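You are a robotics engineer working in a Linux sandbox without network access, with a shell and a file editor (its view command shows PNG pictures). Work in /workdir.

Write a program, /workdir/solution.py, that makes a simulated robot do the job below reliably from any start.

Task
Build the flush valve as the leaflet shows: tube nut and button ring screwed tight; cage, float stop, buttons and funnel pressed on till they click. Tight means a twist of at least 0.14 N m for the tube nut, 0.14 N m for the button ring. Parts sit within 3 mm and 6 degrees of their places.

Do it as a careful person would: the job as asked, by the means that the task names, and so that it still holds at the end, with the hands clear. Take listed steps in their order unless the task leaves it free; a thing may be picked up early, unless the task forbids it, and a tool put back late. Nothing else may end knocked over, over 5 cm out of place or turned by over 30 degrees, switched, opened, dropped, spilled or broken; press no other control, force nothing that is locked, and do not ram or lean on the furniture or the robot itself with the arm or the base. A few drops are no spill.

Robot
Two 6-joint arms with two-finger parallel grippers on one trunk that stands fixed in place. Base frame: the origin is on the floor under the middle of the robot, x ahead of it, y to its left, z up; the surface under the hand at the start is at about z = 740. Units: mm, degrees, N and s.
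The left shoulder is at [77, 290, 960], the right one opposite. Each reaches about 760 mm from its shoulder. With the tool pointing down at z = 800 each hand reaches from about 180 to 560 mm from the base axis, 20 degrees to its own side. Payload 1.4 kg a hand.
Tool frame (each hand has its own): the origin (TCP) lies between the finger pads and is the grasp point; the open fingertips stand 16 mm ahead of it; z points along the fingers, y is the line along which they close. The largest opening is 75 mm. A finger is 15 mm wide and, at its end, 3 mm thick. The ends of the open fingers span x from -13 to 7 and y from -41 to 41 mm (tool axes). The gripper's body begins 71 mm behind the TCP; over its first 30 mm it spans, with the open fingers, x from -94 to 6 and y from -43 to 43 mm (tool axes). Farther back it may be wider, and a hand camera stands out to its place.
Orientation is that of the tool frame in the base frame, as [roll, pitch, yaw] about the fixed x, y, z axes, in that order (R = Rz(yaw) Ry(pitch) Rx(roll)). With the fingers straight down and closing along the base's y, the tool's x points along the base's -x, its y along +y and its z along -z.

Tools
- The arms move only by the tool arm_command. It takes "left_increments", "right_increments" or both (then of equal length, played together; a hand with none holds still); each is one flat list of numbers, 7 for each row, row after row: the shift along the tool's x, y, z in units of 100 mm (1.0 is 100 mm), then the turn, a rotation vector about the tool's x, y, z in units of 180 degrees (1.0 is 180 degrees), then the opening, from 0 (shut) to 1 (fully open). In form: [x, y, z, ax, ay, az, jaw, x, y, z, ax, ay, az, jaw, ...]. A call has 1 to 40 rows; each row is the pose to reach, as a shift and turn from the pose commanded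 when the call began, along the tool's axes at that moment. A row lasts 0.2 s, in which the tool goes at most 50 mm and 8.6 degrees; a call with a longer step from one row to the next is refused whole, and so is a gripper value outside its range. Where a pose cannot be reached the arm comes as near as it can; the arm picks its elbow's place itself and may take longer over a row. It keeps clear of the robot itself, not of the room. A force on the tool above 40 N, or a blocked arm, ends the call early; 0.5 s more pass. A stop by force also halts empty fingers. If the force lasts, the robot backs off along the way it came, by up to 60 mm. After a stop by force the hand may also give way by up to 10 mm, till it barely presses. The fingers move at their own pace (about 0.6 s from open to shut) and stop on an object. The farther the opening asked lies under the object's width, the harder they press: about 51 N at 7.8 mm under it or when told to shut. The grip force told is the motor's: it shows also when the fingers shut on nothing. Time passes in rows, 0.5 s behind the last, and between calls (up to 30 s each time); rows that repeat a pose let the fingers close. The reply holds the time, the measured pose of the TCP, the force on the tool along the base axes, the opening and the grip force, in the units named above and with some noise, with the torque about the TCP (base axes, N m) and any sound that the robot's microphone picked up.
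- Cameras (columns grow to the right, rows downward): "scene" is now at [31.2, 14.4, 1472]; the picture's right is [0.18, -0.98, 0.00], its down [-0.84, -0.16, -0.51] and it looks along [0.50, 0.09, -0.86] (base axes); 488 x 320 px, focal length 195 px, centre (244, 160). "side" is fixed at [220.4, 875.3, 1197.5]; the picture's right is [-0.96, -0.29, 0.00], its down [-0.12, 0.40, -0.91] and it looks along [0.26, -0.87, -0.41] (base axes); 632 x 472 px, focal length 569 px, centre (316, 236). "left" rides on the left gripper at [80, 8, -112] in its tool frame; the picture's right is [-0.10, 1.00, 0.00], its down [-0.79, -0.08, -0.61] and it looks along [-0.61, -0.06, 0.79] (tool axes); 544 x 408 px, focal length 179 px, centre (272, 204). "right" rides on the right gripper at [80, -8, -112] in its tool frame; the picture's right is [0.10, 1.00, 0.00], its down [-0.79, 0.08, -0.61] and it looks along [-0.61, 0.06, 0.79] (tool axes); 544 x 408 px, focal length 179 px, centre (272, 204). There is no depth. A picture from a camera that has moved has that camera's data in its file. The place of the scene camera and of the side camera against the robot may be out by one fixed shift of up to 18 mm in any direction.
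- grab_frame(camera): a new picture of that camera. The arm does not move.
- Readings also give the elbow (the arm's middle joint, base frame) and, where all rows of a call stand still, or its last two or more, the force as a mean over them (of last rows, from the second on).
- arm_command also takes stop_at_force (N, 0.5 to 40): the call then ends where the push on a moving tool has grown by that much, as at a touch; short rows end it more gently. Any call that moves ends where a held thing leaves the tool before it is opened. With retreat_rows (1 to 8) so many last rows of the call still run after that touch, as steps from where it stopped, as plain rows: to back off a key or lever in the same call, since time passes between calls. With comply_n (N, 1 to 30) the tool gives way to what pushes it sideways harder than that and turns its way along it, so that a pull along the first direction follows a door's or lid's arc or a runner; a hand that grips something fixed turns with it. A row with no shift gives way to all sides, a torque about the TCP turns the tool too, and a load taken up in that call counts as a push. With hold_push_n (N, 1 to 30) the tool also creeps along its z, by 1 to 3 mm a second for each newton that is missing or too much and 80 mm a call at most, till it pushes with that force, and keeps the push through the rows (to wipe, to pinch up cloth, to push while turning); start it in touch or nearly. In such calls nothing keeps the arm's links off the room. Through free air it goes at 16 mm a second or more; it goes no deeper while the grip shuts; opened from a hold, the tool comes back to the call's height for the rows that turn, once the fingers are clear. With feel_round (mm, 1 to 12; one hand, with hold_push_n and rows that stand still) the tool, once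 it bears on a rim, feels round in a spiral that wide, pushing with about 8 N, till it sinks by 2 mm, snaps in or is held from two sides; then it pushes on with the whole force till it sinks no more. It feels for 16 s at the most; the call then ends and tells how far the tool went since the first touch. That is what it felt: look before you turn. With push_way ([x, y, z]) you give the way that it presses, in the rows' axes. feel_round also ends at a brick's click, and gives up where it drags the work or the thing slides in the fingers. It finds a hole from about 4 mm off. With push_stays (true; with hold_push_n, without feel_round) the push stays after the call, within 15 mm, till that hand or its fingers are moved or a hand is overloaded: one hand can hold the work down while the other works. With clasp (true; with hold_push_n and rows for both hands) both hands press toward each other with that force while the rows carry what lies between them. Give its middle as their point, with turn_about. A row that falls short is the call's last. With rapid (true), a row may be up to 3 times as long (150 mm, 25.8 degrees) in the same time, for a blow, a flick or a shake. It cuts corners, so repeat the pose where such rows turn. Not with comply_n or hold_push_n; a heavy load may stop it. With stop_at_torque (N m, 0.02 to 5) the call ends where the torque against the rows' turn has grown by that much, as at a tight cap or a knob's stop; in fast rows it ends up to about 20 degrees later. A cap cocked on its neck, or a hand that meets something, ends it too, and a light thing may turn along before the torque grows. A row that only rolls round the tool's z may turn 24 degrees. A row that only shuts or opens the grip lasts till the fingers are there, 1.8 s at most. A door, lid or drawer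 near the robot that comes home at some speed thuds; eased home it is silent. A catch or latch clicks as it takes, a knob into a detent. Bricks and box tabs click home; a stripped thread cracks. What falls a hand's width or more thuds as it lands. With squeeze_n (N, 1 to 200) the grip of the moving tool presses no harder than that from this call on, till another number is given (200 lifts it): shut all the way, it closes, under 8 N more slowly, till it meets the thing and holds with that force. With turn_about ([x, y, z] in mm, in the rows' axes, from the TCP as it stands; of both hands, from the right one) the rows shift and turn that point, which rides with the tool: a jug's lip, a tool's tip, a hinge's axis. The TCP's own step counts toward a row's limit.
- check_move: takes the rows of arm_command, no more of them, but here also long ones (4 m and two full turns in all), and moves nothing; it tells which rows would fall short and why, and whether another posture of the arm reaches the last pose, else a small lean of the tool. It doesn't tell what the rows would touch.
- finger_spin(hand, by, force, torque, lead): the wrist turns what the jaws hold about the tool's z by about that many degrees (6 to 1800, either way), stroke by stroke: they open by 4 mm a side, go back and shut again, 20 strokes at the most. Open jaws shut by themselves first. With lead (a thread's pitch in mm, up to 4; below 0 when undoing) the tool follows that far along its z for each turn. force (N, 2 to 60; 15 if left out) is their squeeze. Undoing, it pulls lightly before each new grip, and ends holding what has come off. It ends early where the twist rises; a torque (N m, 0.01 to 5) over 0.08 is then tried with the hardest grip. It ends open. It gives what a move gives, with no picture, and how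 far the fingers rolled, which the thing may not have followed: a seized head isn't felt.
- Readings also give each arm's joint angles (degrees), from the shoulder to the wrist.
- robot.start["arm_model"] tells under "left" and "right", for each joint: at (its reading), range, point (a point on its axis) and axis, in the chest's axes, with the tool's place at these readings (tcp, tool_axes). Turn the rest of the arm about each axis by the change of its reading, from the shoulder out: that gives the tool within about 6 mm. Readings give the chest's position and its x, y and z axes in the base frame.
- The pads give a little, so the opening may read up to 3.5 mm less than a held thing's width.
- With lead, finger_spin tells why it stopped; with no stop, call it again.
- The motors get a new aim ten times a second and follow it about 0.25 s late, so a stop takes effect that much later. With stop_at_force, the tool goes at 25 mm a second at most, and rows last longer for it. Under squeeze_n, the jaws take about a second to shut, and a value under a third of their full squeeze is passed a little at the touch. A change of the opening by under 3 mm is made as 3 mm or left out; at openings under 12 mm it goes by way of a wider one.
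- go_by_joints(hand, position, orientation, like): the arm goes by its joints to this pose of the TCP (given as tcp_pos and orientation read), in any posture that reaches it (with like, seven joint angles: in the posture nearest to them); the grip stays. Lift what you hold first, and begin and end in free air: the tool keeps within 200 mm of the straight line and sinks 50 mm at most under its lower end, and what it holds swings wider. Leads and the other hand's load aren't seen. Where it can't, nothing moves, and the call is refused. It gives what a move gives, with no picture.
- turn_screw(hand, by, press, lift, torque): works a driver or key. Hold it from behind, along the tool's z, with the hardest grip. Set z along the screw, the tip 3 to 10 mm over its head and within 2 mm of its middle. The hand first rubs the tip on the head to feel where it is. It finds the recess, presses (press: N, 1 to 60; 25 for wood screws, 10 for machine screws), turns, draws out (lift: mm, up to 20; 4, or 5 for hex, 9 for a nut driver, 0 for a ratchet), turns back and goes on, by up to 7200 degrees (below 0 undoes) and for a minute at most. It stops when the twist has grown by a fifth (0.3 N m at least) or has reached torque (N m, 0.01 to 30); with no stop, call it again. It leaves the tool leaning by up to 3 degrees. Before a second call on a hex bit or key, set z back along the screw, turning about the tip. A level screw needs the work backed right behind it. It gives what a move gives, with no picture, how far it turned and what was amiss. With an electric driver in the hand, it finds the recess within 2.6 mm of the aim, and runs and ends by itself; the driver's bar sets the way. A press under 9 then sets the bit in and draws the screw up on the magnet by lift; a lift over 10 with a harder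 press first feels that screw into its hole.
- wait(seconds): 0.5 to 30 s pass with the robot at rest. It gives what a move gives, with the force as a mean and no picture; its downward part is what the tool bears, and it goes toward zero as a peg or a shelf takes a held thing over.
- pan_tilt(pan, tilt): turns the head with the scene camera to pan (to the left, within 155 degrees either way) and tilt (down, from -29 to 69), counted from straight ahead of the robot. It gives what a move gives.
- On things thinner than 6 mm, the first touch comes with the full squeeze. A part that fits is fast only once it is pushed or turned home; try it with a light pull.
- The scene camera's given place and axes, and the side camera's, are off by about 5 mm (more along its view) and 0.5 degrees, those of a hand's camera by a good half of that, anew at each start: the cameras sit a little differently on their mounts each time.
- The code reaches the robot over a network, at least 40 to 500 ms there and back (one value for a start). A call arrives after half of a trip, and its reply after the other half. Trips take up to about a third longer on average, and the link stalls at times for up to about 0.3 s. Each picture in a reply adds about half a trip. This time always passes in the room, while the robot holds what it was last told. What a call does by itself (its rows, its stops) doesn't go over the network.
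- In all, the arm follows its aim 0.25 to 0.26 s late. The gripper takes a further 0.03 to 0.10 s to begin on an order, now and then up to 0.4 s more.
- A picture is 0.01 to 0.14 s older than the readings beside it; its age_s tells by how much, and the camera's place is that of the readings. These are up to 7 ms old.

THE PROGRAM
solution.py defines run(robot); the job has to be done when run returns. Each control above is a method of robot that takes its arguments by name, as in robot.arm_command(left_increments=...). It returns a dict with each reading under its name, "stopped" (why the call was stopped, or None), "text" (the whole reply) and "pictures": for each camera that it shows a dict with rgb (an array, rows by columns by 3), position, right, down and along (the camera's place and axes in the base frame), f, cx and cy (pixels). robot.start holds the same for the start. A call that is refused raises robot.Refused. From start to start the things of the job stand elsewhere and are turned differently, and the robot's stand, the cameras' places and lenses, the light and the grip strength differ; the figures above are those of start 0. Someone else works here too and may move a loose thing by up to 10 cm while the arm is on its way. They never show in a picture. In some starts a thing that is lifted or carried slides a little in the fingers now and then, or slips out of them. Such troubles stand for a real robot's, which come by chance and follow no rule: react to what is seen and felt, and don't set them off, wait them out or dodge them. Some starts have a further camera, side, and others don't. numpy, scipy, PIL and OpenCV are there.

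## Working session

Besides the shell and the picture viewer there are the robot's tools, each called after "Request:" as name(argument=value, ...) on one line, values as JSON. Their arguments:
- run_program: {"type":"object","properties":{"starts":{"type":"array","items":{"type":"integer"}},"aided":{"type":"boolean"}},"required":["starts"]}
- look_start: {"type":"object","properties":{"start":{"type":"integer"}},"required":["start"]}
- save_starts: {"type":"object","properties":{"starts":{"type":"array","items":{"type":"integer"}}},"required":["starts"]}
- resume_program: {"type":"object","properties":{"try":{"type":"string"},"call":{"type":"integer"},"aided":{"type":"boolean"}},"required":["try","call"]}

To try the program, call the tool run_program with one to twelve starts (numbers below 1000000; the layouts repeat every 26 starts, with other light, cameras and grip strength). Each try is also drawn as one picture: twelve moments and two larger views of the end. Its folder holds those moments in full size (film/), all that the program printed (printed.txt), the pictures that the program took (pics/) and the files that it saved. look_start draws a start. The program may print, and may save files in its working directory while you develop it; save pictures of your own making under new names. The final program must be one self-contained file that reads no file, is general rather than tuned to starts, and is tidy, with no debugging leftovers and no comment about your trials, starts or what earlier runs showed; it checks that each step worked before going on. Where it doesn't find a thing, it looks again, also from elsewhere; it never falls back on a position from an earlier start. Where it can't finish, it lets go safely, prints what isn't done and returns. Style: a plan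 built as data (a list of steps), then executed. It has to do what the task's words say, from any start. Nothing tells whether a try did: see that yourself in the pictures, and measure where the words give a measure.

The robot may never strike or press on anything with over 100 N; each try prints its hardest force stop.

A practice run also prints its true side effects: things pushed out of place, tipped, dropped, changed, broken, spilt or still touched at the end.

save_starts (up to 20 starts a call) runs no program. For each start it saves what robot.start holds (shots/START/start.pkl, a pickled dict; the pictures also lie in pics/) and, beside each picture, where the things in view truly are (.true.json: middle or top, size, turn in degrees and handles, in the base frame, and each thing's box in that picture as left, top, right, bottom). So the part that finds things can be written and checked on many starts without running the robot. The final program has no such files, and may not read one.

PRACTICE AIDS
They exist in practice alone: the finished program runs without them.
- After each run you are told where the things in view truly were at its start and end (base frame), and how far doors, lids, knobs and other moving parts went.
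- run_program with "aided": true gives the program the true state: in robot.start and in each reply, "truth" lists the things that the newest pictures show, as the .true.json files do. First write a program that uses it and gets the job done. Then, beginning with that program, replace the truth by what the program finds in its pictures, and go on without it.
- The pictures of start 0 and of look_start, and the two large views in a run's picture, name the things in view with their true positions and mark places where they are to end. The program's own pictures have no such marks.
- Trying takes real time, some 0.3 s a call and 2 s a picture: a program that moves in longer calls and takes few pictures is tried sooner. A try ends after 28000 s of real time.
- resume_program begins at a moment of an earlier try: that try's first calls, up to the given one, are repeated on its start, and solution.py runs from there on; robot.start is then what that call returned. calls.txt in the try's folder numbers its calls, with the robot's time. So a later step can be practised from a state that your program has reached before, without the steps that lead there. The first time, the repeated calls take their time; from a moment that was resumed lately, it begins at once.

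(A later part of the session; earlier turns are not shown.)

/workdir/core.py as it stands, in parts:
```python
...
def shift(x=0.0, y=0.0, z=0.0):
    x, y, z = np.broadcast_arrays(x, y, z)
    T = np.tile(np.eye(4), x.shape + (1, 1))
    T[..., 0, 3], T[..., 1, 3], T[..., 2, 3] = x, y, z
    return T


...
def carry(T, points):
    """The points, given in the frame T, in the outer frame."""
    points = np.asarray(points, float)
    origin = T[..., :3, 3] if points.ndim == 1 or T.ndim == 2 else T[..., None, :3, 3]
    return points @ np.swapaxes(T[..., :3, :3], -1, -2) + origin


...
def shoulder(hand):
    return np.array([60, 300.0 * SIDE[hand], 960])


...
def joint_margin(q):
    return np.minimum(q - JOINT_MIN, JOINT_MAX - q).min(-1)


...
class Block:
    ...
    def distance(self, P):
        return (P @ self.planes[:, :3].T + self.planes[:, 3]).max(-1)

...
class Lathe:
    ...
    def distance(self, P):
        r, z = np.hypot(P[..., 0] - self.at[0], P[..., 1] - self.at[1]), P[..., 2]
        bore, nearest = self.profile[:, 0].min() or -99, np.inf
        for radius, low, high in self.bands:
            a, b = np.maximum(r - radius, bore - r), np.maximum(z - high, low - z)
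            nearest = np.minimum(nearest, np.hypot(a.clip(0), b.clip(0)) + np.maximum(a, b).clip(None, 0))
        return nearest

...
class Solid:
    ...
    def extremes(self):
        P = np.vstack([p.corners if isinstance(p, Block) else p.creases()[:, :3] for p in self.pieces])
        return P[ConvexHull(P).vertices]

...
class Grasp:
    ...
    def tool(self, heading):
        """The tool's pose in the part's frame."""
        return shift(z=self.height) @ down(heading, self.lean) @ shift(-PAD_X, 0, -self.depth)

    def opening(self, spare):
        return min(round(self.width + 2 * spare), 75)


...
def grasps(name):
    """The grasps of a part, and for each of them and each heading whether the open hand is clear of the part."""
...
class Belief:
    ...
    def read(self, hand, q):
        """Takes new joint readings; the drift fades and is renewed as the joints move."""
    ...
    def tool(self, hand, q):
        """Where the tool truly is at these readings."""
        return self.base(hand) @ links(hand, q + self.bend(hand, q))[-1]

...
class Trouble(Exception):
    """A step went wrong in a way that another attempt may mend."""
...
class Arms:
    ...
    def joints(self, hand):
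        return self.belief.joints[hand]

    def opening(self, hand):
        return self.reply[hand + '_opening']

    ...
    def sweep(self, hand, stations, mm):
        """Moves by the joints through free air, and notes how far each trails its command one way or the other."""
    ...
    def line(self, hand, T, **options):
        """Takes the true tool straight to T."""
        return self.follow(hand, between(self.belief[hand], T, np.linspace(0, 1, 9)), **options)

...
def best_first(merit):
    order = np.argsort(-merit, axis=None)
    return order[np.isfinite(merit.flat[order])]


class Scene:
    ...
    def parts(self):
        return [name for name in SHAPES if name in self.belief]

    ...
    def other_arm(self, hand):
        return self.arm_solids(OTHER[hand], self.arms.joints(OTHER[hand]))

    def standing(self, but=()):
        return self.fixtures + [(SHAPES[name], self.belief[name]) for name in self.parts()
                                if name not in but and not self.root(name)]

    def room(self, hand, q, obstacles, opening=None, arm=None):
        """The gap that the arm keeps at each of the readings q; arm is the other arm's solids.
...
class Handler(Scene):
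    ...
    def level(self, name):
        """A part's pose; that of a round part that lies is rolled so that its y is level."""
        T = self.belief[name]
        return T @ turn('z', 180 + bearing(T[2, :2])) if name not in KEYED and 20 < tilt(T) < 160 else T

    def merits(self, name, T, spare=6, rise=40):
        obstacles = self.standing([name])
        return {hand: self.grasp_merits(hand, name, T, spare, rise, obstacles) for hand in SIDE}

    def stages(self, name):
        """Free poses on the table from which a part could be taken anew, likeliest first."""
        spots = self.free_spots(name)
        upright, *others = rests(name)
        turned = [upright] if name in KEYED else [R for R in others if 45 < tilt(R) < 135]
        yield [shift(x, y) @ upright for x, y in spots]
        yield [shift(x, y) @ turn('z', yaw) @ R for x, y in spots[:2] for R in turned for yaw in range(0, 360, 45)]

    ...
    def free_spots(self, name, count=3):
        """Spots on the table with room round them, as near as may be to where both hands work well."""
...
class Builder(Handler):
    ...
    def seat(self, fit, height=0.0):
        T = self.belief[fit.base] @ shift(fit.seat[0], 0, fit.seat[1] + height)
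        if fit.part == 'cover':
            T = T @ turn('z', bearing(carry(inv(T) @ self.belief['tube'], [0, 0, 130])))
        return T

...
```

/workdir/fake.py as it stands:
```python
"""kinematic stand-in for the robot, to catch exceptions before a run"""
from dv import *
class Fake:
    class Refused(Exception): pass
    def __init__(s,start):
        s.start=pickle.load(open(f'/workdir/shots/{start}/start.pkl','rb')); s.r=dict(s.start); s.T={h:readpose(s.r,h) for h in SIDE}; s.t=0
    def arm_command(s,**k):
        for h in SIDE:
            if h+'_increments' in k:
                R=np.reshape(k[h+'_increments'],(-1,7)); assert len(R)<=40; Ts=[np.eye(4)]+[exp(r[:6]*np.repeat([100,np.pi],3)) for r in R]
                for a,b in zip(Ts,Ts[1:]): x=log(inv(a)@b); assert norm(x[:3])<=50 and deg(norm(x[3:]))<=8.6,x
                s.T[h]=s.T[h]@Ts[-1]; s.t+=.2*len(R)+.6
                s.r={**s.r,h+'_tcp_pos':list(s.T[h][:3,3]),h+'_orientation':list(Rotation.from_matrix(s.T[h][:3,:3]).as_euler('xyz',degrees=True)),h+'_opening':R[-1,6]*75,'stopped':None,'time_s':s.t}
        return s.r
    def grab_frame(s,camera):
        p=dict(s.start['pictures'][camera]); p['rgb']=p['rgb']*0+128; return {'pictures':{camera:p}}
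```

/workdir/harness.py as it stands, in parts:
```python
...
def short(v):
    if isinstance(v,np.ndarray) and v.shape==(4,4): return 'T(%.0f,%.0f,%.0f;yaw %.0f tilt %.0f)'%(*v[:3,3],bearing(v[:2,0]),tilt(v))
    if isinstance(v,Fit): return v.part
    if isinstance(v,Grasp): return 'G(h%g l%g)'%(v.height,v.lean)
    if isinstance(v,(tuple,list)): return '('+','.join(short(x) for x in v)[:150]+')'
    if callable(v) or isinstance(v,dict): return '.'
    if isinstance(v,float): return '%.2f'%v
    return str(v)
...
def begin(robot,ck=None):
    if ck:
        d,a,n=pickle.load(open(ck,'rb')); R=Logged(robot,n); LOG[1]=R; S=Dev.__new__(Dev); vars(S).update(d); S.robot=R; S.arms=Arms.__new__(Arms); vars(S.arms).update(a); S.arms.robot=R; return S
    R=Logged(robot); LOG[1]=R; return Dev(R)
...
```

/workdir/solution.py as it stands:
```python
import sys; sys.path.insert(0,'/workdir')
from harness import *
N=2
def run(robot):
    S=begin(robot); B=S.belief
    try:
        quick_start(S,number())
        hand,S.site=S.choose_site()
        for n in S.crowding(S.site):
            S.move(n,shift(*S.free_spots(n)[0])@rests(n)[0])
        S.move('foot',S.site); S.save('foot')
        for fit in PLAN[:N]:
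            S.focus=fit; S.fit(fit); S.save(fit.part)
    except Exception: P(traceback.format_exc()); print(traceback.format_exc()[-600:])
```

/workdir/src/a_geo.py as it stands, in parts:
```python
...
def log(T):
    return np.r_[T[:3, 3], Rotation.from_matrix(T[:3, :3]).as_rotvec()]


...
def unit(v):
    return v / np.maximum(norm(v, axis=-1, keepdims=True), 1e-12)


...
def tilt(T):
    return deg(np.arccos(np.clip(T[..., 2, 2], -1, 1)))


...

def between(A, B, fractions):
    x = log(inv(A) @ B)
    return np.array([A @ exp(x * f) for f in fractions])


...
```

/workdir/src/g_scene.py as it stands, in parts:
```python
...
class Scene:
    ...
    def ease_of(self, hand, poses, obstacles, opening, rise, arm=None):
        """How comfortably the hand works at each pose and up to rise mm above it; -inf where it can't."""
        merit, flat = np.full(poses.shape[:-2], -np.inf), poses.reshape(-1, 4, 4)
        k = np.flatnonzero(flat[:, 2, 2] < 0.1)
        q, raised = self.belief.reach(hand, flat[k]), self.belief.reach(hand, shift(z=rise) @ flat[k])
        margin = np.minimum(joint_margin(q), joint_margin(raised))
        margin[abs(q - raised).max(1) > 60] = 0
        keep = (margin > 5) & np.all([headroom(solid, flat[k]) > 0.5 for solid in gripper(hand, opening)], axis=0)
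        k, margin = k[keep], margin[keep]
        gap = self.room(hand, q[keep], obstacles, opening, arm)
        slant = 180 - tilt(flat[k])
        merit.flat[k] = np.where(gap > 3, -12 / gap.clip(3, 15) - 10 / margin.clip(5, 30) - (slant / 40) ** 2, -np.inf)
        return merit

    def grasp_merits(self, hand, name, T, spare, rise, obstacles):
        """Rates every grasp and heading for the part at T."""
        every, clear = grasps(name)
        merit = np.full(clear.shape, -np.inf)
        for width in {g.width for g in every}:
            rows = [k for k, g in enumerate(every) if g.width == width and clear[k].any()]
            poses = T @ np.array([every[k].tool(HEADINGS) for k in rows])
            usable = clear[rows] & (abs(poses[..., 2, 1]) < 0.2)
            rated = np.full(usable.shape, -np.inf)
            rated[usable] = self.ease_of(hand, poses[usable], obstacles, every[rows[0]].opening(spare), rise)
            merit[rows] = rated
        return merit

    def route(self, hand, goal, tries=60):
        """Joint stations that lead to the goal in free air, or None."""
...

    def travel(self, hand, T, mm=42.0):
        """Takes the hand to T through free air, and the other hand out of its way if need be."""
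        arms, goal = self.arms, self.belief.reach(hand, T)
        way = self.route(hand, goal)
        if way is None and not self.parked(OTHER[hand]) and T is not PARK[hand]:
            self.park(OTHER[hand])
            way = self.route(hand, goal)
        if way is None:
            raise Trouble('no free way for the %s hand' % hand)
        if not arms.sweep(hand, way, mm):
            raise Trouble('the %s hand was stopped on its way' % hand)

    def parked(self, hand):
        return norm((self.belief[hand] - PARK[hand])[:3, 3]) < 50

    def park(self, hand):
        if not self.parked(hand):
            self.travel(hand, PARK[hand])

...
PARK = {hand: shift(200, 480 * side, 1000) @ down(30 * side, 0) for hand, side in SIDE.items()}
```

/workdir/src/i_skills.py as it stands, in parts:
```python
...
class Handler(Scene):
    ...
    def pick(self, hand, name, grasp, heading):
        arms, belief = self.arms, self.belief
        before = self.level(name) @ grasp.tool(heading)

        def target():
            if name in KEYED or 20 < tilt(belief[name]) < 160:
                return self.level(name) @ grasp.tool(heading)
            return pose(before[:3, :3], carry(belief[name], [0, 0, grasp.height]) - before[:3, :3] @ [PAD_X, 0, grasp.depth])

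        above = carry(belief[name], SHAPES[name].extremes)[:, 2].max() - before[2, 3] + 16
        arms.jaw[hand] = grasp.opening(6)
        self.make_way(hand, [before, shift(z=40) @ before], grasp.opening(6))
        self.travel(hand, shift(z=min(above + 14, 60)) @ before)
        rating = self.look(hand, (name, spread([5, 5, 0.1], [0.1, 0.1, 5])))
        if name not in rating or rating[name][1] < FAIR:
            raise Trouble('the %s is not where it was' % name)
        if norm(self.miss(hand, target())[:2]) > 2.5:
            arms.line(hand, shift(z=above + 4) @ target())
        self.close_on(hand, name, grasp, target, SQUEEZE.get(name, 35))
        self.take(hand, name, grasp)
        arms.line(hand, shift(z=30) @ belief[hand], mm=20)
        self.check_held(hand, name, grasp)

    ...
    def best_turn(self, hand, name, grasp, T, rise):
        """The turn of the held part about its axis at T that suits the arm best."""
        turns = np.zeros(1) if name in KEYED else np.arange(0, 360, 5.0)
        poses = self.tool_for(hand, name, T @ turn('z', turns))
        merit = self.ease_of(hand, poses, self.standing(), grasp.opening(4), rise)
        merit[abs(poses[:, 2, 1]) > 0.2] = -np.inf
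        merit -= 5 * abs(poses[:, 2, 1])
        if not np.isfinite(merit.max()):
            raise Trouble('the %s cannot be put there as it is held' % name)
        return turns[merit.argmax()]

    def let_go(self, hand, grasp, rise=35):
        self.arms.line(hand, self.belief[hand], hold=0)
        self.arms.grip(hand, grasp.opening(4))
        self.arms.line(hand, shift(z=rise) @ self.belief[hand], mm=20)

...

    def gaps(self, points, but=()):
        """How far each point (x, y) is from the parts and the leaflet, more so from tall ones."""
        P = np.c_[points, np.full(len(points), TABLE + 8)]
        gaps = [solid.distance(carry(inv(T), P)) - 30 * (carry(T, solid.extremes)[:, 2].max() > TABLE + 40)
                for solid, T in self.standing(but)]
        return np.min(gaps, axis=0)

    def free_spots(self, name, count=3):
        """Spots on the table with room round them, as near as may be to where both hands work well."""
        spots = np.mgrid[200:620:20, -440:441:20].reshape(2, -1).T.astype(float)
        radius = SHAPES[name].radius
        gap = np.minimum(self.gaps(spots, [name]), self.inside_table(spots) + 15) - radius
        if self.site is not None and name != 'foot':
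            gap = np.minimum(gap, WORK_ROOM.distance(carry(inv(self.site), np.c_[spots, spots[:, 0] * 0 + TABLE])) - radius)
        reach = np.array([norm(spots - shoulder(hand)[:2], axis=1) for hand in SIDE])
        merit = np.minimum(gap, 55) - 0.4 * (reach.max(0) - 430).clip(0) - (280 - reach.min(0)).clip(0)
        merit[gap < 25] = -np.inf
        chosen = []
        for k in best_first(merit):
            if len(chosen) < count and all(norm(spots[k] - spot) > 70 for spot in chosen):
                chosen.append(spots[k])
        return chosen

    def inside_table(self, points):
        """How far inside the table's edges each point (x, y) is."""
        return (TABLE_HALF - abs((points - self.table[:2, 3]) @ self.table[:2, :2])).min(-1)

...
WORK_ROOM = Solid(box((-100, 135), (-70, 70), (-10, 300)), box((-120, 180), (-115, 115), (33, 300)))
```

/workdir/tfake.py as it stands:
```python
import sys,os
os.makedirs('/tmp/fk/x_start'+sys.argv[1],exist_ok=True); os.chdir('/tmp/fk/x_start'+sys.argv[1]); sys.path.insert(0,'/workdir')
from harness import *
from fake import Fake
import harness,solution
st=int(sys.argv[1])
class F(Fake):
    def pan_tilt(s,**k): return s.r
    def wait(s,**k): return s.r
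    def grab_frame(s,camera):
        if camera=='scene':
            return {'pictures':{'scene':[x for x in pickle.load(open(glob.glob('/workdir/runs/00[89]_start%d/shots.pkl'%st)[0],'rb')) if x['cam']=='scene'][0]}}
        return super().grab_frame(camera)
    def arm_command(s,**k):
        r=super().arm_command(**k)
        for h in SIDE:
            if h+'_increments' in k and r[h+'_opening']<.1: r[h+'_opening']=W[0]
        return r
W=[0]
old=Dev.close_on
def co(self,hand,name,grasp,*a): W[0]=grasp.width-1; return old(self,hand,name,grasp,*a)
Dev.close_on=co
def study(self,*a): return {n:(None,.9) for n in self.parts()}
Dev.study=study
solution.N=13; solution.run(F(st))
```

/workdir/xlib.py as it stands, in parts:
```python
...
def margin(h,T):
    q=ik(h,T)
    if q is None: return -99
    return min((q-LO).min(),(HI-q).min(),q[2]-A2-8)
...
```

```bash
cd /workdir && cat > t8.py <<'EOF'
from harness import *
from fake import Fake
os.chdir('/tmp')
def show(S,n,M):
    G=grasps(n)[0]
    for h in M:
        for k in np.flatnonzero(np.isfinite(M[h]).any(1)): print(h,short(G[k]),' '.join('%4.1f'%v if np.isfinite(v) else '   .' for v in M[h][k]))
if __name__=='__main__':
    S=begin(Fake(5),sys.argv[1]); B=S.belief; f=[f for f in PLAN if f.part==sys.argv[2]][0]
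    print({n:short(B[n]) for n in S.parts()})
    print('goal'); show(S,f.part,S.merits(f.part,S.seat(f),4,f.stops[0][0]+15)); print('start'); show(S,f.part,S.merits(f.part,S.level(f.part)))
EOF
python3 t8.py /tmp/fk/x_start5/ck_nut.pkl seal | cut -c1-900
```

```text
{'foot': 'T(369,-107,740;yaw -90 tilt 0)', 'tube': 'T(369,-171,753;yaw -5 tilt 0)', 'nut': 'T(369,-171,764;yaw -145 tilt 0)', 'seal': 'T(393,286,740;yaw 127 tilt 0)', 'piston': 'T(550,372,740;yaw 162 tilt 0)', 'ring float': 'T(400,378,740;yaw 42 tilt 0)', 'cage': 'T(641,239,768;yaw -173 tilt 90)', 'side float': 'T(437,472,740;yaw 163 tilt 0)', 'float stop': 'T(365,108,740;yaw -26 tilt 0)', 'cover': 'T(702,-260,740;yaw -179 tilt 0)', 'button ring': 'T(432,41,740;yaw -7 tilt 0)', 'large button': 'T(619,-145,740;yaw 69 tilt 0)', 'small button': 'T(502,-39,747;yaw 152 tilt 90)', 'funnel': 'T(547,-238,740;yaw 130 tilt 0)'}
goal
right G(h10 l-25)    .    .    .    .    .    .    .    .    .    .    .    .    .    .    .    .    . -4.7    .    .    .    .    .    .
right G(h10 l-20)    .    .    .    .    .    .    .    .    .    .    .    .    .    .    .    .    .    . -3.1    .    .    .    .    .
right G(h10 l-15)    .    .    .    .    .    .    .    .    .    .    .    .    .    .    .    .    .    . -2.3    .    .    .    .    .
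right G(h10 l-10)    .    .    .    .    .    .    .    .    .    .    .    .    .    .    .    .    .    . -4.2    .    .    .    .    .
start
left G(h10 l-30) -2.2 -2.7    .    .    .    .    .    .    .    .    .    . -5.2    .    .    .    .    .    . -2.4 -1.9 -1.9 -1.9 -2.0
left G(h10 l-25) -1.7 -1.9 -2.2 -2.4 -2.3 -2.1 -1.8    .    .    .    .    . -4.2    .    .    .    .    .    . -2.2 -1.6 -1.6 -1.6 -1.6
left G(h10 l-20) -1.4 -1.5 -1.6 -1.7 -1.7 -1.6 -1.5 -3.4    .    .    . -4.3    .    .    .    .    .    .    . -2.3 -1.5 -1.4 -1.4 -1.4
left G(h10 l-15) -1.3 -1.3 -1.3 -1.4 -1.4 -1.3 -1.3 -1.7 -1.7 -1.6 -1.6 -2.0    .    .    .    .    .    .    . -2.5 -1.4 -1.3 -1.3 -1.3
left G(h10 l-10) -1.2 -1.2 -1.2 -1.2 -1.2 -1.2 -1.2 -1.2 -1.2 -1.2 -1.2 -1.5    .    .    .    .    .    .    .    . -1.4 -1.2 -1.2 -1.2
left G(h10 l-5) -1.1 -1.1 -1.1 -1.1 -1.1 -1.1 -1.1 -1.1 -1.1 -1.1 -1.2 -1.5    .    .    .    .    .    .    .    . -1.4 -1.1 -1.1 -1.1
left G(h10 l0) -1.1 -1.1 -1.1 -1.1 -1.1 -1.1 -1.1 -1.1 -1.1 -1.1 -1.2 -1.7    .    .    .    .    .    .    .    . -1.5 -1.1 -1.1 -1.1
left G(h10 l5) -1.1 -1.1 -1.1 -1.1 -1.1 -1.1 -1.1 -1.1 -1.1 -1.1 -1.2 -2.0    .    .    .    .    .    .    .    . -1.6 -1.2 -1.1 -1.1
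left G(h10 l10) -1.2 -1.2 -1.2 -1.2 -1.2 -1.2 -1.2 -1.2 -1.2 -1.2 -1.3 -2.6    .    .    .    .    .    .    .    . -1.9 -1.3 -1.2 -1.2
left G(h10 l15) -1.3 -1.3 -1.3 -1.3 -1.3 -1.3 -1.3 -1.3 -1.3 -1.3 -1.5    .    .    .    .    .    .    .    .    . -2.5 -1.4 -1.3 -1.3
```

```bash
cd /workdir && cat > t9.py <<'EOF'
from t8 import *
S=begin(Fake(5),'/tmp/fk/x_start5/ck_nut.pkl'); B=S.belief
print(S.free_spots('seal'))
for T in next(S.stages('seal')):
    M=S.merits('seal',T); print(short(T),{h:M[h].max() for h in M})
EOF
python3 t9.py
```

```text
[array([380., 200.]), array([460., 160.]), array([600.,   0.])]
T(380,200,740;yaw 0 tilt 0) {'left': np.float64(-1.1333333333333333), 'right': np.float64(-inf)}
T(460,160,740;yaw 0 tilt 0) {'left': np.float64(-1.1333333333333333), 'right': np.float64(-inf)}
T(600,0,740;yaw 0 tilt 0) {'left': np.float64(-inf), 'right': np.float64(-inf)}
```

```bash
cd /workdir && python3 - <<'EOF'
p='src/i_skills.py'; s=open(p).read()
a=s.index("    def gaps(self"); b=s.index("    def inside_table(")
s=s[:a]+'''    def gaps(self, points, but=()):
        """How far each point (x, y) is from the other things on the table; tall ones count as nearer."""
        P = np.c_[points, np.full(len(points), TABLE + 8)]
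        gaps = [solid.distance(carry(inv(T), P)) - 12 * (carry(T, solid.extremes)[:, 2].max() > TABLE + 40)
                for solid, T in self.standing(but)]
        return np.min(gaps, axis=0)

    def free_spots(self, name, lasting=False):
        """Spots on the table with room round them, where both hands reach; a lasting one is clear of the site."""
        spots = np.mgrid[200:620:15, -450:451:15].reshape(2, -1).T.astype(float)
        gap = np.minimum(self.gaps(spots, [name]), self.inside_table(spots) + 15)
        if lasting:
            gap = np.minimum(gap, WORK_ROOM.distance(carry(inv(self.site), np.c_[spots, np.full(len(spots), TABLE)])))
        gap -= norm(SHAPES[name].extremes[:, :2], axis=1).max()
        reach = np.array([norm(spots - shoulder(hand)[:2], axis=1) for hand in SIDE])
        merit = np.minimum(gap, 45) - (0.1 if lasting else 0.5) * (reach.max(0) - 450).clip(0)
        merit -= (abs(reach.min(0) - 370) - 90).clip(0)
        chosen = []
        for k in best_first(np.where(gap > (25 if lasting else 10), merit, -np.inf)):
            if len(chosen) < 4 and all(norm(spots[k] - spot) > 60 for spot in chosen):
                chosen.append(spots[k])
        return chosen

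'''+s[b:]
open(p,'w').write(s)
EOF
sed -i 's/S.free_spots(n)\[0\]/S.free_spots(n,True)[0]/' solution.py
time python3 tfake.py 5; grep -v '#' /tmp/fk/x_start5/log.txt | grep -E 'next_move \(|Error|Trouble|watch (True|False)|> fit' | cut -c1-200 | tail -70
```

```text
n,*map(short,a)); r=f(self,*a,**k)
                                                     ~^^^^^^^^^^^^^
  File "/workdir/core.py", line 1408, in pick
    self.travel(hand, shift(z=min(above + 14, 60)) @ before)
    ~~~~~~~~~~~^^^^^^^^^^^^^^^^^^^^^^^^^^^^^^^^^^^^^^^^^^^^^
  File "/workdir/harness.py", line 37, in g
    t=time.process_time(); P('>',n,*map(short,a)); r=f(self,*a,**k)
                                                     ~^^^^^^^^^^^^^
  File "/workdir/core.py", line 1163, in travel
    raise Trouble('no free way for the %s hand' % hand)
core.Trouble: no free way for the right hand

  20.6 < next_move (left,G(h50 l25),-45.00,None) cpu 0.1
  41.0 > fit tube
  41.0 < next_move (right,G(h108 l60),75.00,None) cpu 0.2
  68.6 < watch True cpu 2.5
  86.2 > fit nut
  86.2 < next_move (right,G(h9.5 l-25),60.00,None) cpu 0.3
 113.8 < watch True cpu 0.1
 129.2 > fit seal
 129.2 < next_move (left,G(h10 l0),-180.00,T(350,30,740;yaw 0 tilt 0)) cpu 0.6
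 146.2 < next_move (right,G(h10 l-15),90.00,None) cpu 0.1
    raise Trouble('no free way for the %s hand' % hand)
core.Trouble: no free way for the right hand
real	0m13.346s
user	0m12.496s
sys	0m0.104s
```

```bash
cd /workdir && grep -v '#' /tmp/fk/x_start5/log.txt | grep -B12 Traceback | cut -c1-200
```

```text
 129.2 < next_move (left,G(h10 l0),-180.00,T(350,30,740;yaw 0 tilt 0)) cpu 0.6
 129.2 > pick left seal G(h10 l0) -180.00
 129.2 > travel left T(394,284,784;yaw 127 tilt 180)
 133.0 > close_on left seal G(h10 l0) . 7
 136.6 > put_down left seal G(h10 l0) T(350,30,740;yaw 0 tilt 0)
 136.6 > travel left T(349,29,786;yaw 45 tilt 180)
 146.2 > next_move seal .
 146.2 < next_move (right,G(h10 l-15),90.00,None) cpu 0.1
 146.2 > pick right seal G(h10 l-15) 90.00
 146.2 > park left
 146.2 > travel left T(200,480,1000;yaw -150 tilt 180)
 151.8 > travel right T(347,33,784;yaw -45 tilt 165)
 151.8 Traceback (most recent call last):
```

```bash
cd /workdir && sed -i "s/except Exception: P(traceback.format_exc());/except Exception: S.save('fail'); P(traceback.format_exc());/" solution.py && python3 tfake.py 5 >/dev/null; cat > t9.py <<'EOF'
from t8 import *
S=begin(Fake(5),'/tmp/fk/x_start5/ck_fail.pkl'); B=S.belief; h='right'
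q=S.arms.joints(h); print(q,short(B[h]),S.arms.opening(h))
T=shift(z=30)@B['seal']@Grasp(10,19,11.5,-15).tool(90); g=B.reach(h,T); print(g)
for dz in range(0,200,20):
    qq=np.array([B.reach(h,shift(z=dz)@B[h]),B.reach(h,shift(z=dz)@T)]); print(dz,S.room(h,qq,S.standing(),arm=S.other_arm(h)),joint_margin(qq))
EOF
python3 t9.py
```

```text
[  2.52  28.84 121.31  31.49  64.9   87.2 ] T(369,-176,805;yaw 95 tilt 155) 50.0
[ 60.1   52.99  75.68  55.41 103.93 -74.43]
0 [ 5.27 26.03] [30.8  32.59]
20 [ 5.27 30.  ] [30.8 29.4]
40 [ 5.72 30.  ] [30.8  26.04]
60 [10.71 30.  ] [30.8 22.5]
80 [10.76 30.  ] [30.8  18.77]
100 [11.1 30. ] [30.81 14.83]
120 [25.14 30.  ] [30.29 10.65]
140 [30. 30.] [25.85  6.16]
160 [30. 30.] [21.41  1.26]
180 [30. 30.] [16.94 -4.28]
```

```bash
cd /workdir && python3 - <<'EOF'
p='src/g_scene.py'; s=open(p).read()
a=s.index("    def travel(self"); b=s.index("    def parked(")
s=s[:a]+'''    def above(self, hand, T):
        """The lowest pose straight over T at which the hand has room to swing, or else the roomiest."""
        poses = shift(z=np.arange(0, 200, 15)) @ T
        q = self.belief.reach(hand, poses)
        gaps = self.room(hand, q, self.standing(), arm=self.other_arm(hand))
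        passable = np.logical_and.accumulate((joint_margin(q) > 2) & (gaps > gaps[0] - 1.5))
        return poses[np.argmax(passable * gaps.clip(0, 14))]

    def travel(self, hand, T, mm=42.0):
        """Takes the hand to T through free air, and the other hand out of its way if need be."""
        arms, belief = self.arms, self.belief
        first, last = self.above(hand, belief[hand]), self.above(hand, T)
        if first[2, 3] > belief[hand][2, 3] + 1:
            arms.line(hand, first, mm=25, hold=0)
        way = self.route(hand, belief.reach(hand, last))
        if way is None and not self.parked(OTHER[hand]) and T is not PARK[hand]:
            self.park(OTHER[hand])
            way = self.route(hand, belief.reach(hand, last))
        if way is None:
            raise Trouble('no free way for the %s hand' % hand)
        if not arms.sweep(hand, way, mm):
            raise Trouble('the %s hand was stopped on its way' % hand)
        if last[2, 3] > T[2, 3] + 1:
            arms.line(hand, T, mm=20)

'''+s[b:]
open(p,'w').write(s)
EOF
time python3 tfake.py 5; grep -v '#' /tmp/fk/x_start5/log.txt | grep -E 'next_move \(|Error|Trouble|watch (True|False)|> fit' | cut -c1-200 | tail -70
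```

```text
                                                   ~^^^^^^^^^^^^^
  File "/workdir/core.py", line 1476, in fetch
    hand, grasp, heading, stage = self.next_move(name, goal())
                                  ~~~~~~~~~~~~~~^^^^^^^^^^^^^^
  File "/workdir/harness.py", line 37, in g
    t=time.process_time(); P('>',n,*map(short,a)); r=f(self,*a,**k)
                                                     ~^^^^^^^^^^^^^
  File "/workdir/core.py", line 1381, in next_move
    raise Trouble('no grasp brings the %s nearer to its place' % name)
core.Trouble: no grasp brings the cage nearer to its place

  20.6 < next_move (left,G(h50 l25),-45.00,None) cpu 0.1
  41.0 > fit tube
  41.0 < next_move (right,G(h108 l60),75.00,None) cpu 0.2
  69.8 < watch True cpu 2.6
  87.4 > fit nut
  87.4 < next_move (right,G(h9.5 l-25),60.00,None) cpu 0.2
 115.2 < watch True cpu 0.2
 130.6 > fit seal
 130.6 < next_move (left,G(h10 l0),-180.00,T(350,30,740;yaw 0 tilt 0)) cpu 0.6
 148.4 < next_move (right,G(h10 l-15),90.00,None) cpu 0.1
 179.0 < watch True cpu 0.2
 188.6 > fit piston
 188.6 < next_move (left,G(h50 l25),-180.00,None) cpu 0.1
 217.8 < watch True cpu 2.8
 242.8 > fit ring float
 242.8 < next_move (left,G(h19 l35),-105.00,None) cpu 0.3
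 264.2 < watch True cpu 1.3
 289.8 > fit cage
    raise Trouble('no grasp brings the %s nearer to its place' % name)
core.Trouble: no grasp brings the cage nearer to its place
real	0m22.428s
user	0m21.393s
sys	0m0.129s
```

```bash
cd /workdir && python3 t8.py /tmp/fk/x_start5/ck_fail.pkl cage | cut -c1-900 | awk 'NR==1 || /goal|start/ || /l-?[0-9]*[05]\)/' | awk 'NR%2==0 || /goal|start/' | cut -c1-170
```

```text
goal
left G(h82 l-60)    .    .    .    .    .    .    .    .    .    .    .    .    .    .    .    .    .    .    .    .    .    . -5.7    .
left G(h82 l-50)    .    .    .    .    .    .    .    .    .    .    .    .    .    .    .    .    .    .    .    .    .    . -5.0    .
left G(h82 l-40)    .    .    .    .    .    .    .    .    .    .    .    .    .    .    .    .    .    .    .    .    .    . -4.5    .
left G(h82 l-30)    .    .    .    .    .    .    .    .    .    .    .    .    .    .    .    .    .    .    .    .    .    . -4.1    .
left G(h82 l-20)    .    .    .    .    .    .    .    .    .    .    .    .    .    .    .    .    .    .    .    .    .    . -3.1    .
left G(h82 l20)    .    .    .    .    .    .    .    .    .    .    .    . -2.0 -1.7 -2.7    .    .    .    .    .    .    .    .    .
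left G(h82 l30)    .    .    .    .    .    .    .    .    .    . -3.3 -1.8 -1.7 -1.7 -1.7 -2.6    .    .    .    .    .    .    .    .
left G(h82 l40)    .    .    .    .    .    .    .    .    .    . -2.4 -2.1 -2.1 -2.1 -2.1 -2.1 -3.2 -4.8    .    .    .    .    .    .
left G(h82 l50)    .    .    .    .    .    .    .    .    .    . -2.8 -2.7 -2.7 -2.7 -2.7 -2.8 -3.6 -3.8 -5.8    .    .    .    .    .
left G(h82 l60)    .    .    .    .    .    .    .    .    .    . -3.4 -3.4 -3.4 -3.4 -3.4 -3.9 -5.1 -5.0 -4.5    .    .    .    .    .
left G(h82 l70)    .    .    .    .    .    .    .    .    .    . -5.0 -4.7 -4.7 -4.7 -4.8 -6.4    . -5.9 -4.8    .    .    .    .    .
left G(h82 l80)    .    .    .    .    .    .    .    .    .    .    .    .    .    .    .    .    . -6.9 -5.4 -8.3    .    .    .    .
right G(h82 l-45)    .    . -5.9    .    .    .    .    .    .    .    .    .    .    .    .    .    .    .    .    .    .    .    .    .
right G(h82 l-35)    .    . -4.7    .    .    .    .    .    .    .    .    .    .    .    .    .    .    .    .    .    .    .    .    .
right G(h82 l-25)    .    . -3.8    .    .    .    .    .    .    .    .    .    .    .    .    .    .    .    .    .    .    .    .    .
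right G(h82 l-15)    . -2.0 -2.1 -2.6    .    .    .    .    .    .    .    .    .    .    .    .    .    .    .    .    .    .    .    .
right G(h82 l-5) -1.7 -1.5 -1.4 -1.5 -2.1    .    .    .    .    .    .    .    .    .    .    .    .    .    .    . -2.7 -2.7 -2.2 -1.9
right G(h82 l5) -1.3 -1.4 -1.4 -1.4    .    .    .    .    .    .    .    .    . -3.7    .    .    .    .    .    . -1.9 -1.3 -1.3 -1.3
right G(h82 l15) -1.3 -1.4 -1.5 -1.9    .    .    .    .    .    .    .    .    . -2.1    .    .    .    .    .    .    . -1.4 -1.3 -1.3
right G(h82 l25) -1.5 -1.6 -2.1 -5.2    .    .    .    .    .    .    .    .    .    . -2.1    .    .    .    .    .    . -4.0 -1.7 -1.5
right G(h82 l35) -2.7 -3.3    .    .    .    .    .    .    .    .    .    .    .    . -2.6 -2.2    .    .    .    .    .    .    . -3.1
right G(h82 l45)    .    .    .    .    .    .    .    .    .    .    .    .    .    .    . -2.5 -3.0 -4.3    .    .    .    .    .    .
right G(h82 l55)    .    .    .    .    .    .    .    .    .    .    .    .    .    .    . -3.5 -4.3 -4.4 -4.7    .    .    .    .    .
right G(h82 l65)    .    .    .    .    .    .    .    .    .    .    .    .    .    .    . -5.6 -6.9 -5.5 -4.8    .    .    .    .    .
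right G(h82 l75)    .    .    .    .    .    .    .    .    .    .    .    .    .    .    .    .    . -6.5 -5.2    .    .    .    .    .
right G(h82 l85)    .    .    .    .    .    .    .    .    .    .    .    .    .    .    .    .    . -8.2    .    .    .    .    .    .
start
```

```bash
cd /workdir && python3 - <<'EOF'
p='src/g_scene.py'; s=open(p).read()
s=s.replace("usable = clear[rows] & (abs(poses[..., 2, 1]) < 0.2)","usable = clear[rows]")
s=s.replace('''        k = np.flatnonzero(flat[:, 2, 2] < 0.1)
        q, raised = self.belief.reach(hand, flat[k]), self.belief.reach(hand, shift(z=rise) @ flat[k])''','''        k = np.flatnonzero((flat[:, 2, 2] < 0.1) & (abs(flat[:, 2, 1]) < 0.55))
        q, raised = self.belief.reach(hand, flat[k]), self.belief.reach(hand, lifted(flat[k], rise))''')
s=s.replace('''        slant = 180 - tilt(flat[k])
        merit.flat[k] = np.where(gap > 3, -12 / gap.clip(3, 15) - 10 / margin.clip(5, 30) - (slant / 40) ** 2, -np.inf)''','''        slant = ((180 - tilt(flat[k])) / 40) ** 2 + 4 * abs(flat[k, 2, 1])
        merit.flat[k] = np.where(gap > 3, -12 / gap.clip(3, 15) - 10 / margin.clip(5, 30) - slant, -np.inf)''')
open(p,'w').write(s)
p='src/a_geo.py'; s=open(p).read()
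s=s.replace('''def between(A''','''def lifted(T, mm):
    """The tool moved upward, square to the line along which its fingers close."""
    up = unit([0, 0, 1] - T[..., 2:3, 1] * T[..., :3, 1])
    return shift(*np.moveaxis(mm * up, -1, 0)) @ T


def between(A''')
open(p,'w').write(s)
p='src/i_skills.py'; s=open(p).read()
s=s.replace("self.travel(hand, shift(z=min(above + 14, 60)) @ before)","self.travel(hand, lifted(before, min(above + 14, 60)))")
s=s.replace("arms.line(hand, shift(z=above + 4) @ target())","arms.line(hand, lifted(target(), min(above + 4, 55)))")
s=s.replace("self.arms.line(hand, shift(z=rise) @ self.belief[hand], mm=20)","self.arms.line(hand, lifted(self.belief[hand], rise), mm=20)")
s=s.replace('''        merit[abs(poses[:, 2, 1]) > 0.2] = -np.inf
        merit -= 5 * abs(poses[:, 2, 1])
''','')
open(p,'w').write(s)
p='tfake.py'; s=open(p).read()
s=s.replace('''            return {'pictures':{'scene':[x''','''            if not glob.glob('/workdir/runs/00[89]_start%d/shots.pkl'%st): return s.start
            return {'pictures':{'scene':[x''')
open(p,'w').write(s)
EOF
cat > fk.sh <<'EOF'
#!/bin/bash
# fake runs over layouts
python3 -c "import dv"
printf '%s\n' "$@" | xargs -P2 -I{} sh -c 'python3 tfake.py {} >/dev/null 2>&1'
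for s in "$@"; do echo "== $s $(grep -E '< choose_site' /tmp/fk/x_start$s/log.txt | cut -c22-60) $(grep -E '< next_move|> fit|> move|Error|Trouble:|watch False' /tmp/fk/x_start$s/log.txt | sed -E 's/^ *[0-9.]+ //; s/> (fit|move) ([a-z]+ ?[a-z]*).*/|\2/; s/< next_move \((.)[a-z]+,G\(h[0-9.]+ l([-0-9]+)\),[-0-9.]+,(.).*/\1\2\3/; s/N$//' | tr '\n' ' ')"; done
EOF
chmod +x fk.sh; time ./fk.sh $(seq 0 25)
```

```text
== 0 (left,T(370,45,740;yaw 90 tilt 0)) cpu  |seal  r0 |foot  l10 |tube r20 |nut r0T l-30 |seal r0T l-15 |piston l5 |ring float r35 |cage l110T core.Trouble: no free way for the right hand 
== 1 (right,T(340,-45,740;yaw -90 tilt 0)) c |ring float l0 |foot  r-5 |tube r10 |nut r-30 |seal r-15 |piston l25 |ring float r10 |cage l-40 core.Trouble: no free way for the right hand 
== 2  core.Trouble: no free way for the right hand 
== 3 (left,T(385,165,740;yaw 90 tilt 0)) cpu |ring float l0 |foot  r25 |tube r40 |nut r45T core.Trouble: the nut cannot be put there as it is held 
== 4 (left,T(355,75,740;yaw 90 tilt 0)) cpu  |piston  l25 |foot  l5 |tube r20 |nut r0T l-30 |seal l-15 |piston r0 |ring float l10 |cage l-65T l10 < watch False cpu 0.0 |side float l-15 |float stop l5 |cover l10 core.Trouble: no free way for the right hand 
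== 5 (right,T(370,-105,740;yaw -90 tilt 0))  |foot  l25 |tube r60 |nut r-25 |seal l0T r-15 |piston l25 |ring float l35 |cage l65 < watch False cpu 0.0 |side float l-15 |float stop r-5 |cover core.Trouble: no grasp brings the cover nearer to its place 
== 6 (left,T(325,30,740;yaw 90 tilt 0)) cpu  |large button r-5 core.Trouble: no free way for the right hand 
== 7 (left,T(280,30,740;yaw 90 tilt 0)) cpu  |nut  r0 |foot  l10 |tube r25 |nut r-25 |seal l-15 |piston r0 |ring float l5 < watch False cpu 0.2 |cage l75T l10 < watch False cpu 0.0 |side float l0 < watch False cpu 0.6 |float stop l5 |cover r10 |button ring r0 |small button r75 |large button l5 |funnel r15 
== 8 (left,T(310,45,740;yaw 90 tilt 0)) cpu  |seal  l0 |foot  r10 |tube r15 |nut r0T l-25 |seal l-15 |piston l0 |ring float l5 < watch False cpu 0.1 |cage l120T r60 < watch False cpu 0.0 |side float l0 < watch False cpu 0.5 |float stop l5 |cover l10 core.Trouble: no free way for the right hand 
== 9 (right,T(325,-45,740;yaw -90 tilt 0)) c |side float l0 |foot  r0 |tube r15 |nut r-30 |seal core.Trouble: no grasp brings the seal nearer to its place 
== 10 (left,T(370,105,740;yaw 90 tilt 0)) cpu |cage  l100T r-45 |foot  l0 |tube r40 |nut l35T core.Trouble: the nut cannot be put there as it is held 
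== 11 (left,T(325,45,740;yaw 90 tilt 0)) cpu  |ring float l15 |large button r0 |foot  l0 |tube r15 |nut r0T l-30 |seal l-15 |piston l5 |ring float l10 |cage l65 < watch False cpu 0.0 |side float r-15 |float stop l5 |cover r10 |button ring r0 |small button r80 |large button r25 |funnel r20 
== 12  core.Trouble: no free way for the right hand 
== 13  core.Trouble: no free way for the right hand 
== 14 (left,T(430,135,740;yaw 90 tilt 0)) cpu |seal  l0T r0 |foot  l10 |tube r40 |nut l-30 |seal r-30 |piston l15 |ring float l10 |cage l-40 < watch False cpu 0.1 |side float l45 < watch False cpu 0.1 |float stop l45 |cover r0T l10 |button ring r0T l0 |small button r75 |large button l30 |funnel r45 
== 15  core.Trouble: no free way for the right hand 
== 16 (left,T(325,45,740;yaw 90 tilt 0)) cpu  |seal  r0 |foot  r35 |tube r30 |nut r0T l-30 |seal l-15 core.Trouble: no free way for the right hand 
== 17 (left,T(340,75,740;yaw 90 tilt 0)) cpu  |foot  r5 |tube r25 |nut l-30 |seal l-20 |piston r30 |ring float l5 |cage r-45 core.Trouble: no free way for the left hand 
== 18 (right,T(325,-45,740;yaw -90 tilt 0)) c |ring float l0 |foot  r0 |tube r15 |nut r-30 |seal core.Trouble: no grasp brings the seal nearer to its place 
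== 19 (right,T(355,-75,740;yaw -90 tilt 0)) c |side float l0 |small button core.Trouble: no grasp brings the small button nearer to its place 
== 20 (left,T(370,105,740;yaw 90 tilt 0)) cpu |piston  l10 |foot  l-10 |tube r30 |nut r0T l-25 |seal r0T l-15 |piston l10 |ring float l5 |cage l65 < watch False cpu 0.0 |side float l45T l0 < watch False cpu 0.2 |float stop r15 |cover r0T l10 |button ring r-10 |small button r70 |large button r25 |funnel r30 
== 21 (left,T(325,45,740;yaw 90 tilt 0)) cpu  |ring float r0 |large button r0 |foot  l0 |tube r30 |nut r0T l-30 |seal l-15 |piston l5 |ring float r35 |cage l65 core.Trouble: no free way for the right hand 
== 22 (left,T(355,75,740;yaw 90 tilt 0)) cpu  |foot  l0 |tube r25 |nut l-30 |seal l-15 |piston l25 |ring float l15 |cage core.Trouble: no grasp brings the cage nearer to its place 
== 23 (right,T(325,-60,740;yaw -90 tilt 0)) c |button ring r0 |small button core.Trouble: no grasp brings the small button nearer to its place 
== 24 (right,T(325,-45,740;yaw -90 tilt 0)) c |seal  r0 |button ring r0 |foot  l5 |tube r20 |nut r-30 |seal r-15 |piston l0 |ring float l35 |cage l-50 < watch False cpu 0.0 |side float l-10 |float stop l-5 |cover r10 |button ring r0 |small button r60 |large button r30 |funnel r5 
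== 25 (right,T(325,-45,740;yaw -90 tilt 0)) c |ring float l0 |cover  r0 |button ring l0 |foot  l40T r0 |tube r20 |nut l0T r-30 |seal l-10 |piston l0 |ring float l35 |cage l65 < watch False cpu 0.0 |side float l-15 |float stop l-5 |cover r5 |button ring l0 |small button r90T l60 |large button r15 |funnel r5 
real	4m16.832s
user	8m5.564s
sys	0m3.117s
```

```bash
cd /workdir && sed -i 's/^N=2/N=6/' solution.py && cat solution.py
```

```text
import sys; sys.path.insert(0,'/workdir')
from harness import *
N=6
def run(robot):
    S=begin(robot); B=S.belief
    try:
        quick_start(S,number())
        hand,S.site=S.choose_site()
        for n in S.crowding(S.site):
            S.move(n,shift(*S.free_spots(n,True)[0])@rests(n)[0])
        S.move('foot',S.site); S.save('foot')
        for fit in PLAN[:N]:
            S.focus=fit; S.fit(fit); S.save(fit.part)
    except Exception: S.save('fail'); P(traceback.format_exc()); print(traceback.format_exc()[-600:])
```

Request:
run_program(starts=[24,11,20], aided=true)

```text
start 24: the program ran to its end; ended at 505 s after 267 calls; force stops 1, the hardest at 41 N; side effects: none; picture: runs/012_start24/film.png
truly, at the start (base frame, mm): valve foot middle [460.0, 34.0, 790.0], turned 83.0 degrees; valve seal middle [354.0, -2.0, 747.0], turned 45.0 degrees; valve piston middle [257.0, 457.0, 774.0], turned -146.0 degrees; ring float middle [532.0, 188.0, 755.0], turned -92.0 degrees; overflow tube middle [544.0, -76.0, 807.0], turned -115.0 degrees; side float middle [472.0, 286.0, 754.0], turned 115.0 degrees; valve cover middle [494.0, -355.0, 755.0], turned -48.0 degrees; tube nut middle [345.0, 128.0, 747.0], turned -126.0 degrees; valve cage middle [377.0, 256.0, 768.0], turned -134.0 degrees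; float stop middle [459.0, 378.0, 748.0], turned 166.0 degrees; button ring middle [333.0, -154.0, 747.0], turned 53.0 degrees; large flush button middle [443.0, 168.0, 749.0], turned -139.0 degrees; small flush button middle [362.0, -235.0, 747.0], turned 129.0 degrees; overflow funnel middle [431.0, -215.0, 753.0], turned -64.0 degrees; leaflet middle [760.0, 157.0, 873.0], turned -94.0 degrees
truly, at the end (base frame, mm): valve foot middle [320.0, -54.0, 790.0], turned -91.0 degrees; valve seal middle [320.0, -46.0, 763.0], turned -8.0 degrees; valve piston middle [320.0, -45.0, 804.0], turned -135.0 degrees; ring float middle [320.0, -46.0, 789.0], turned -90.0 degrees; overflow tube middle [319.0, -110.0, 823.0], turned 177.0 degrees; side float middle [472.0, 286.0, 754.0], turned 115.0 degrees; valve cover middle [494.0, -355.0, 755.0], turned -48.0 degrees; tube nut middle [319.0, -109.0, 778.0], turned -145.0 degrees; valve cage middle [320.0, -45.0, 806.0], turned -27.0 degrees; float stop middle [459.0, 378.0, 748.0], turned 166.0 degrees; button ring middle [351.0, 406.0, 747.0], turned 1.0 degrees; large flush button middle [443.0, 168.0, 749.0], turned -139.0 degrees; small flush button middle [362.0, -235.0, 747.0], turned 129.0 degrees; overflow funnel middle [431.0, -215.0, 753.0], turned -64.0 degrees; leaflet middle [760.0, 157.0, 873.0], turned -94.0 degrees

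start 11: the program ran to its end; ended at 380 s after 261 calls; force stops 0; side effects: valve cage is still touched; picture: runs/012_start11/film.png
truly, at the start (base frame, mm): valve foot middle [483.0, 98.0, 790.0], turned -61.0 degrees; valve seal middle [441.0, 230.0, 747.0], turned -165.0 degrees; valve piston middle [335.0, 334.0, 774.0], turned -110.0 degrees; ring float middle [362.0, 147.0, 755.0], turned -112.0 degrees; overflow tube middle [416.0, -125.0, 807.0], turned -56.0 degrees; side float middle [472.0, -75.0, 754.0], turned 96.0 degrees; valve cover middle [380.0, -240.0, 755.0], turned 3.0 degrees; tube nut middle [532.0, -139.0, 747.0], turned 163.0 degrees; valve cage middle [464.0, 340.0, 768.0], turned -30.0 degrees; float stop middle [382.0, 412.0, 748.0], turned 102.0 degrees; button ring middle [286.0, -320.0, 747.0], turned 6.0 degrees; large flush button middle [322.0, 26.0, 749.0], turned 77.0 degrees; small flush button middle [542.0, -337.0, 747.0], turned -118.0 degrees; overflow funnel middle [603.0, -291.0, 753.0], turned 114.0 degrees
truly, at the end (base frame, mm): valve foot middle [323.0, 54.0, 790.0], turned 91.0 degrees; valve seal middle [323.0, 45.0, 763.0], turned -58.0 degrees; valve piston middle [323.0, 46.0, 804.0], turned 82.0 degrees; ring float middle [323.0, 46.0, 789.0], turned -106.0 degrees; overflow tube middle [322.0, 109.0, 823.0], turned -98.0 degrees; side float middle [472.0, -75.0, 754.0], turned 96.0 degrees; valve cover middle [380.0, -240.0, 755.0], turned 3.0 degrees; tube nut middle [322.0, 109.0, 778.0], turned -138.0 degrees; valve cage middle [463.0, 340.0, 795.0], turned -30.0 degrees; float stop middle [382.0, 412.0, 748.0], turned 102.0 degrees; button ring middle [286.0,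 -320.0, 747.0], turned 6.0 degrees; large flush button middle [484.0, -211.0, 749.0], turned 10.0 degrees; small flush button middle [542.0, -337.0, 747.0], turned -118.0 degrees; overflow funnel middle [603.0, -291.0, 753.0], turned 114.0 degrees; leaflet middle [717.0, 145.0, 873.0], turned -97.0 degrees
_on(hand, fit, grasp)
  File "/workdir/harness.py", line 37, in g
    t=time.process_time(); P('>',n,*map(short,a)); r=f(self,*a,**k)
                                                     ~^^^^^^^^^^^^^
  File "/workdir/core.py", line 1613, in bring_on
    spin = turn('z', self.best_turn(hand, fit.part, grasp, self.seat(fit), top + 15))
                     ~~~~~~~~~~~~~~^^^^^^^^^^^^^^^^^^^^^^^^^^^^^^^^^^^^^^^^^^^^^^^^^
  File "/workdir/core.py", line 1454, in best_turn
    raise Trouble('the %s cannot be put there as it is held' % name)
core.Trouble: the cage cannot be put there as it is held

start 20: the program ran to its end; ended at 91 s after 60 calls; force stops 0; side effects: none; picture: runs/012_start20/film.png
truly, at the start (base frame, mm): valve foot middle [602.0, 216.0, 790.0], turned -28.0 degrees; valve seal middle [444.0, -150.0, 747.0], turned -59.0 degrees; valve piston middle [462.0, 26.0, 774.0], turned 93.0 degrees; ring float middle [380.0, 290.0, 755.0], turned 130.0 degrees; overflow tube middle [617.0, -325.0, 807.0], turned -87.0 degrees; side float middle [686.0, 91.0, 754.0], turned -144.0 degrees; valve cover middle [587.0, -200.0, 755.0], turned 16.0 degrees; tube nut middle [340.0, -158.0, 747.0], turned -121.0 degrees; valve cage middle [589.0, 49.0, 768.0], turned 172.0 degrees; float stop middle [500.0, -52.0, 748.0], turned 101.0 degrees; button ring middle [397.0, -332.0, 747.0], turned -100.0 degrees; large flush button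 middle [497.0, -439.0, 749.0], turned 3.0 degrees; small flush button middle [401.0, -212.0, 747.0], turned -143.0 degrees; overflow funnel middle [460.0, -510.0, 753.0], turned 56.0 degrees
truly, at the end (base frame, mm): valve foot middle [379.0, 109.0, 790.0], turned 90.0 degrees; valve seal middle [444.0, -150.0, 747.0], turned -59.0 degrees; valve piston middle [349.0, -74.0, 774.0], turned 40.0 degrees; ring float middle [380.0, 290.0, 755.0], turned 130.0 degrees; overflow tube middle [617.0, -325.0, 807.0], turned -87.0 degrees; side float middle [686.0, 91.0, 754.0], turned -144.0 degrees; valve cover middle [587.0, -200.0, 755.0], turned 16.0 degrees; tube nut middle [340.0, -158.0, 747.0], turned -121.0 degrees; valve cage middle [589.0, 49.0, 768.0], turned 172.0 degrees; float stop middle [500.0, -52.0, 748.0], turned 101.0 degrees; button ring middle [397.0, -332.0, 747.0], turned -100.0 degrees; large flush button middle [497.0, -439.0, 749.0], turned 3.0 degrees; small flush button middle [401.0, -212.0, 747.0], turned -143.0 degrees; overflow funnel middle [460.0, -510.0, 753.0], turned 56.0 degrees; leaflet middle [860.0, -83.0, 873.0], turned -84.0 degrees
                                          ~^^^^^^^^^^^^^
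  File "/workdir/core.py", line 1433, in pick
    self.close_on(hand, name, grasp, target, SQUEEZE.get(name, 35))
    ~~~~~~~~~~~~~^^^^^^^^^^^^^^^^^^^^^^^^^^^^^^^^^^^^^^^^^^^^^^^^^^
  File "/workdir/harness.py", line 37, in g
    t=time.process_time(); P('>',n,*map(short,a)); r=f(self,*a,**k)
                                                     ~^^^^^^^^^^^^^
  File "/workdir/core.py", line 1403, in close_on
    raise Trouble('the %s hand does not get round the %s' % (hand, name))
core.Trouble: the right hand does not get round the tube
```

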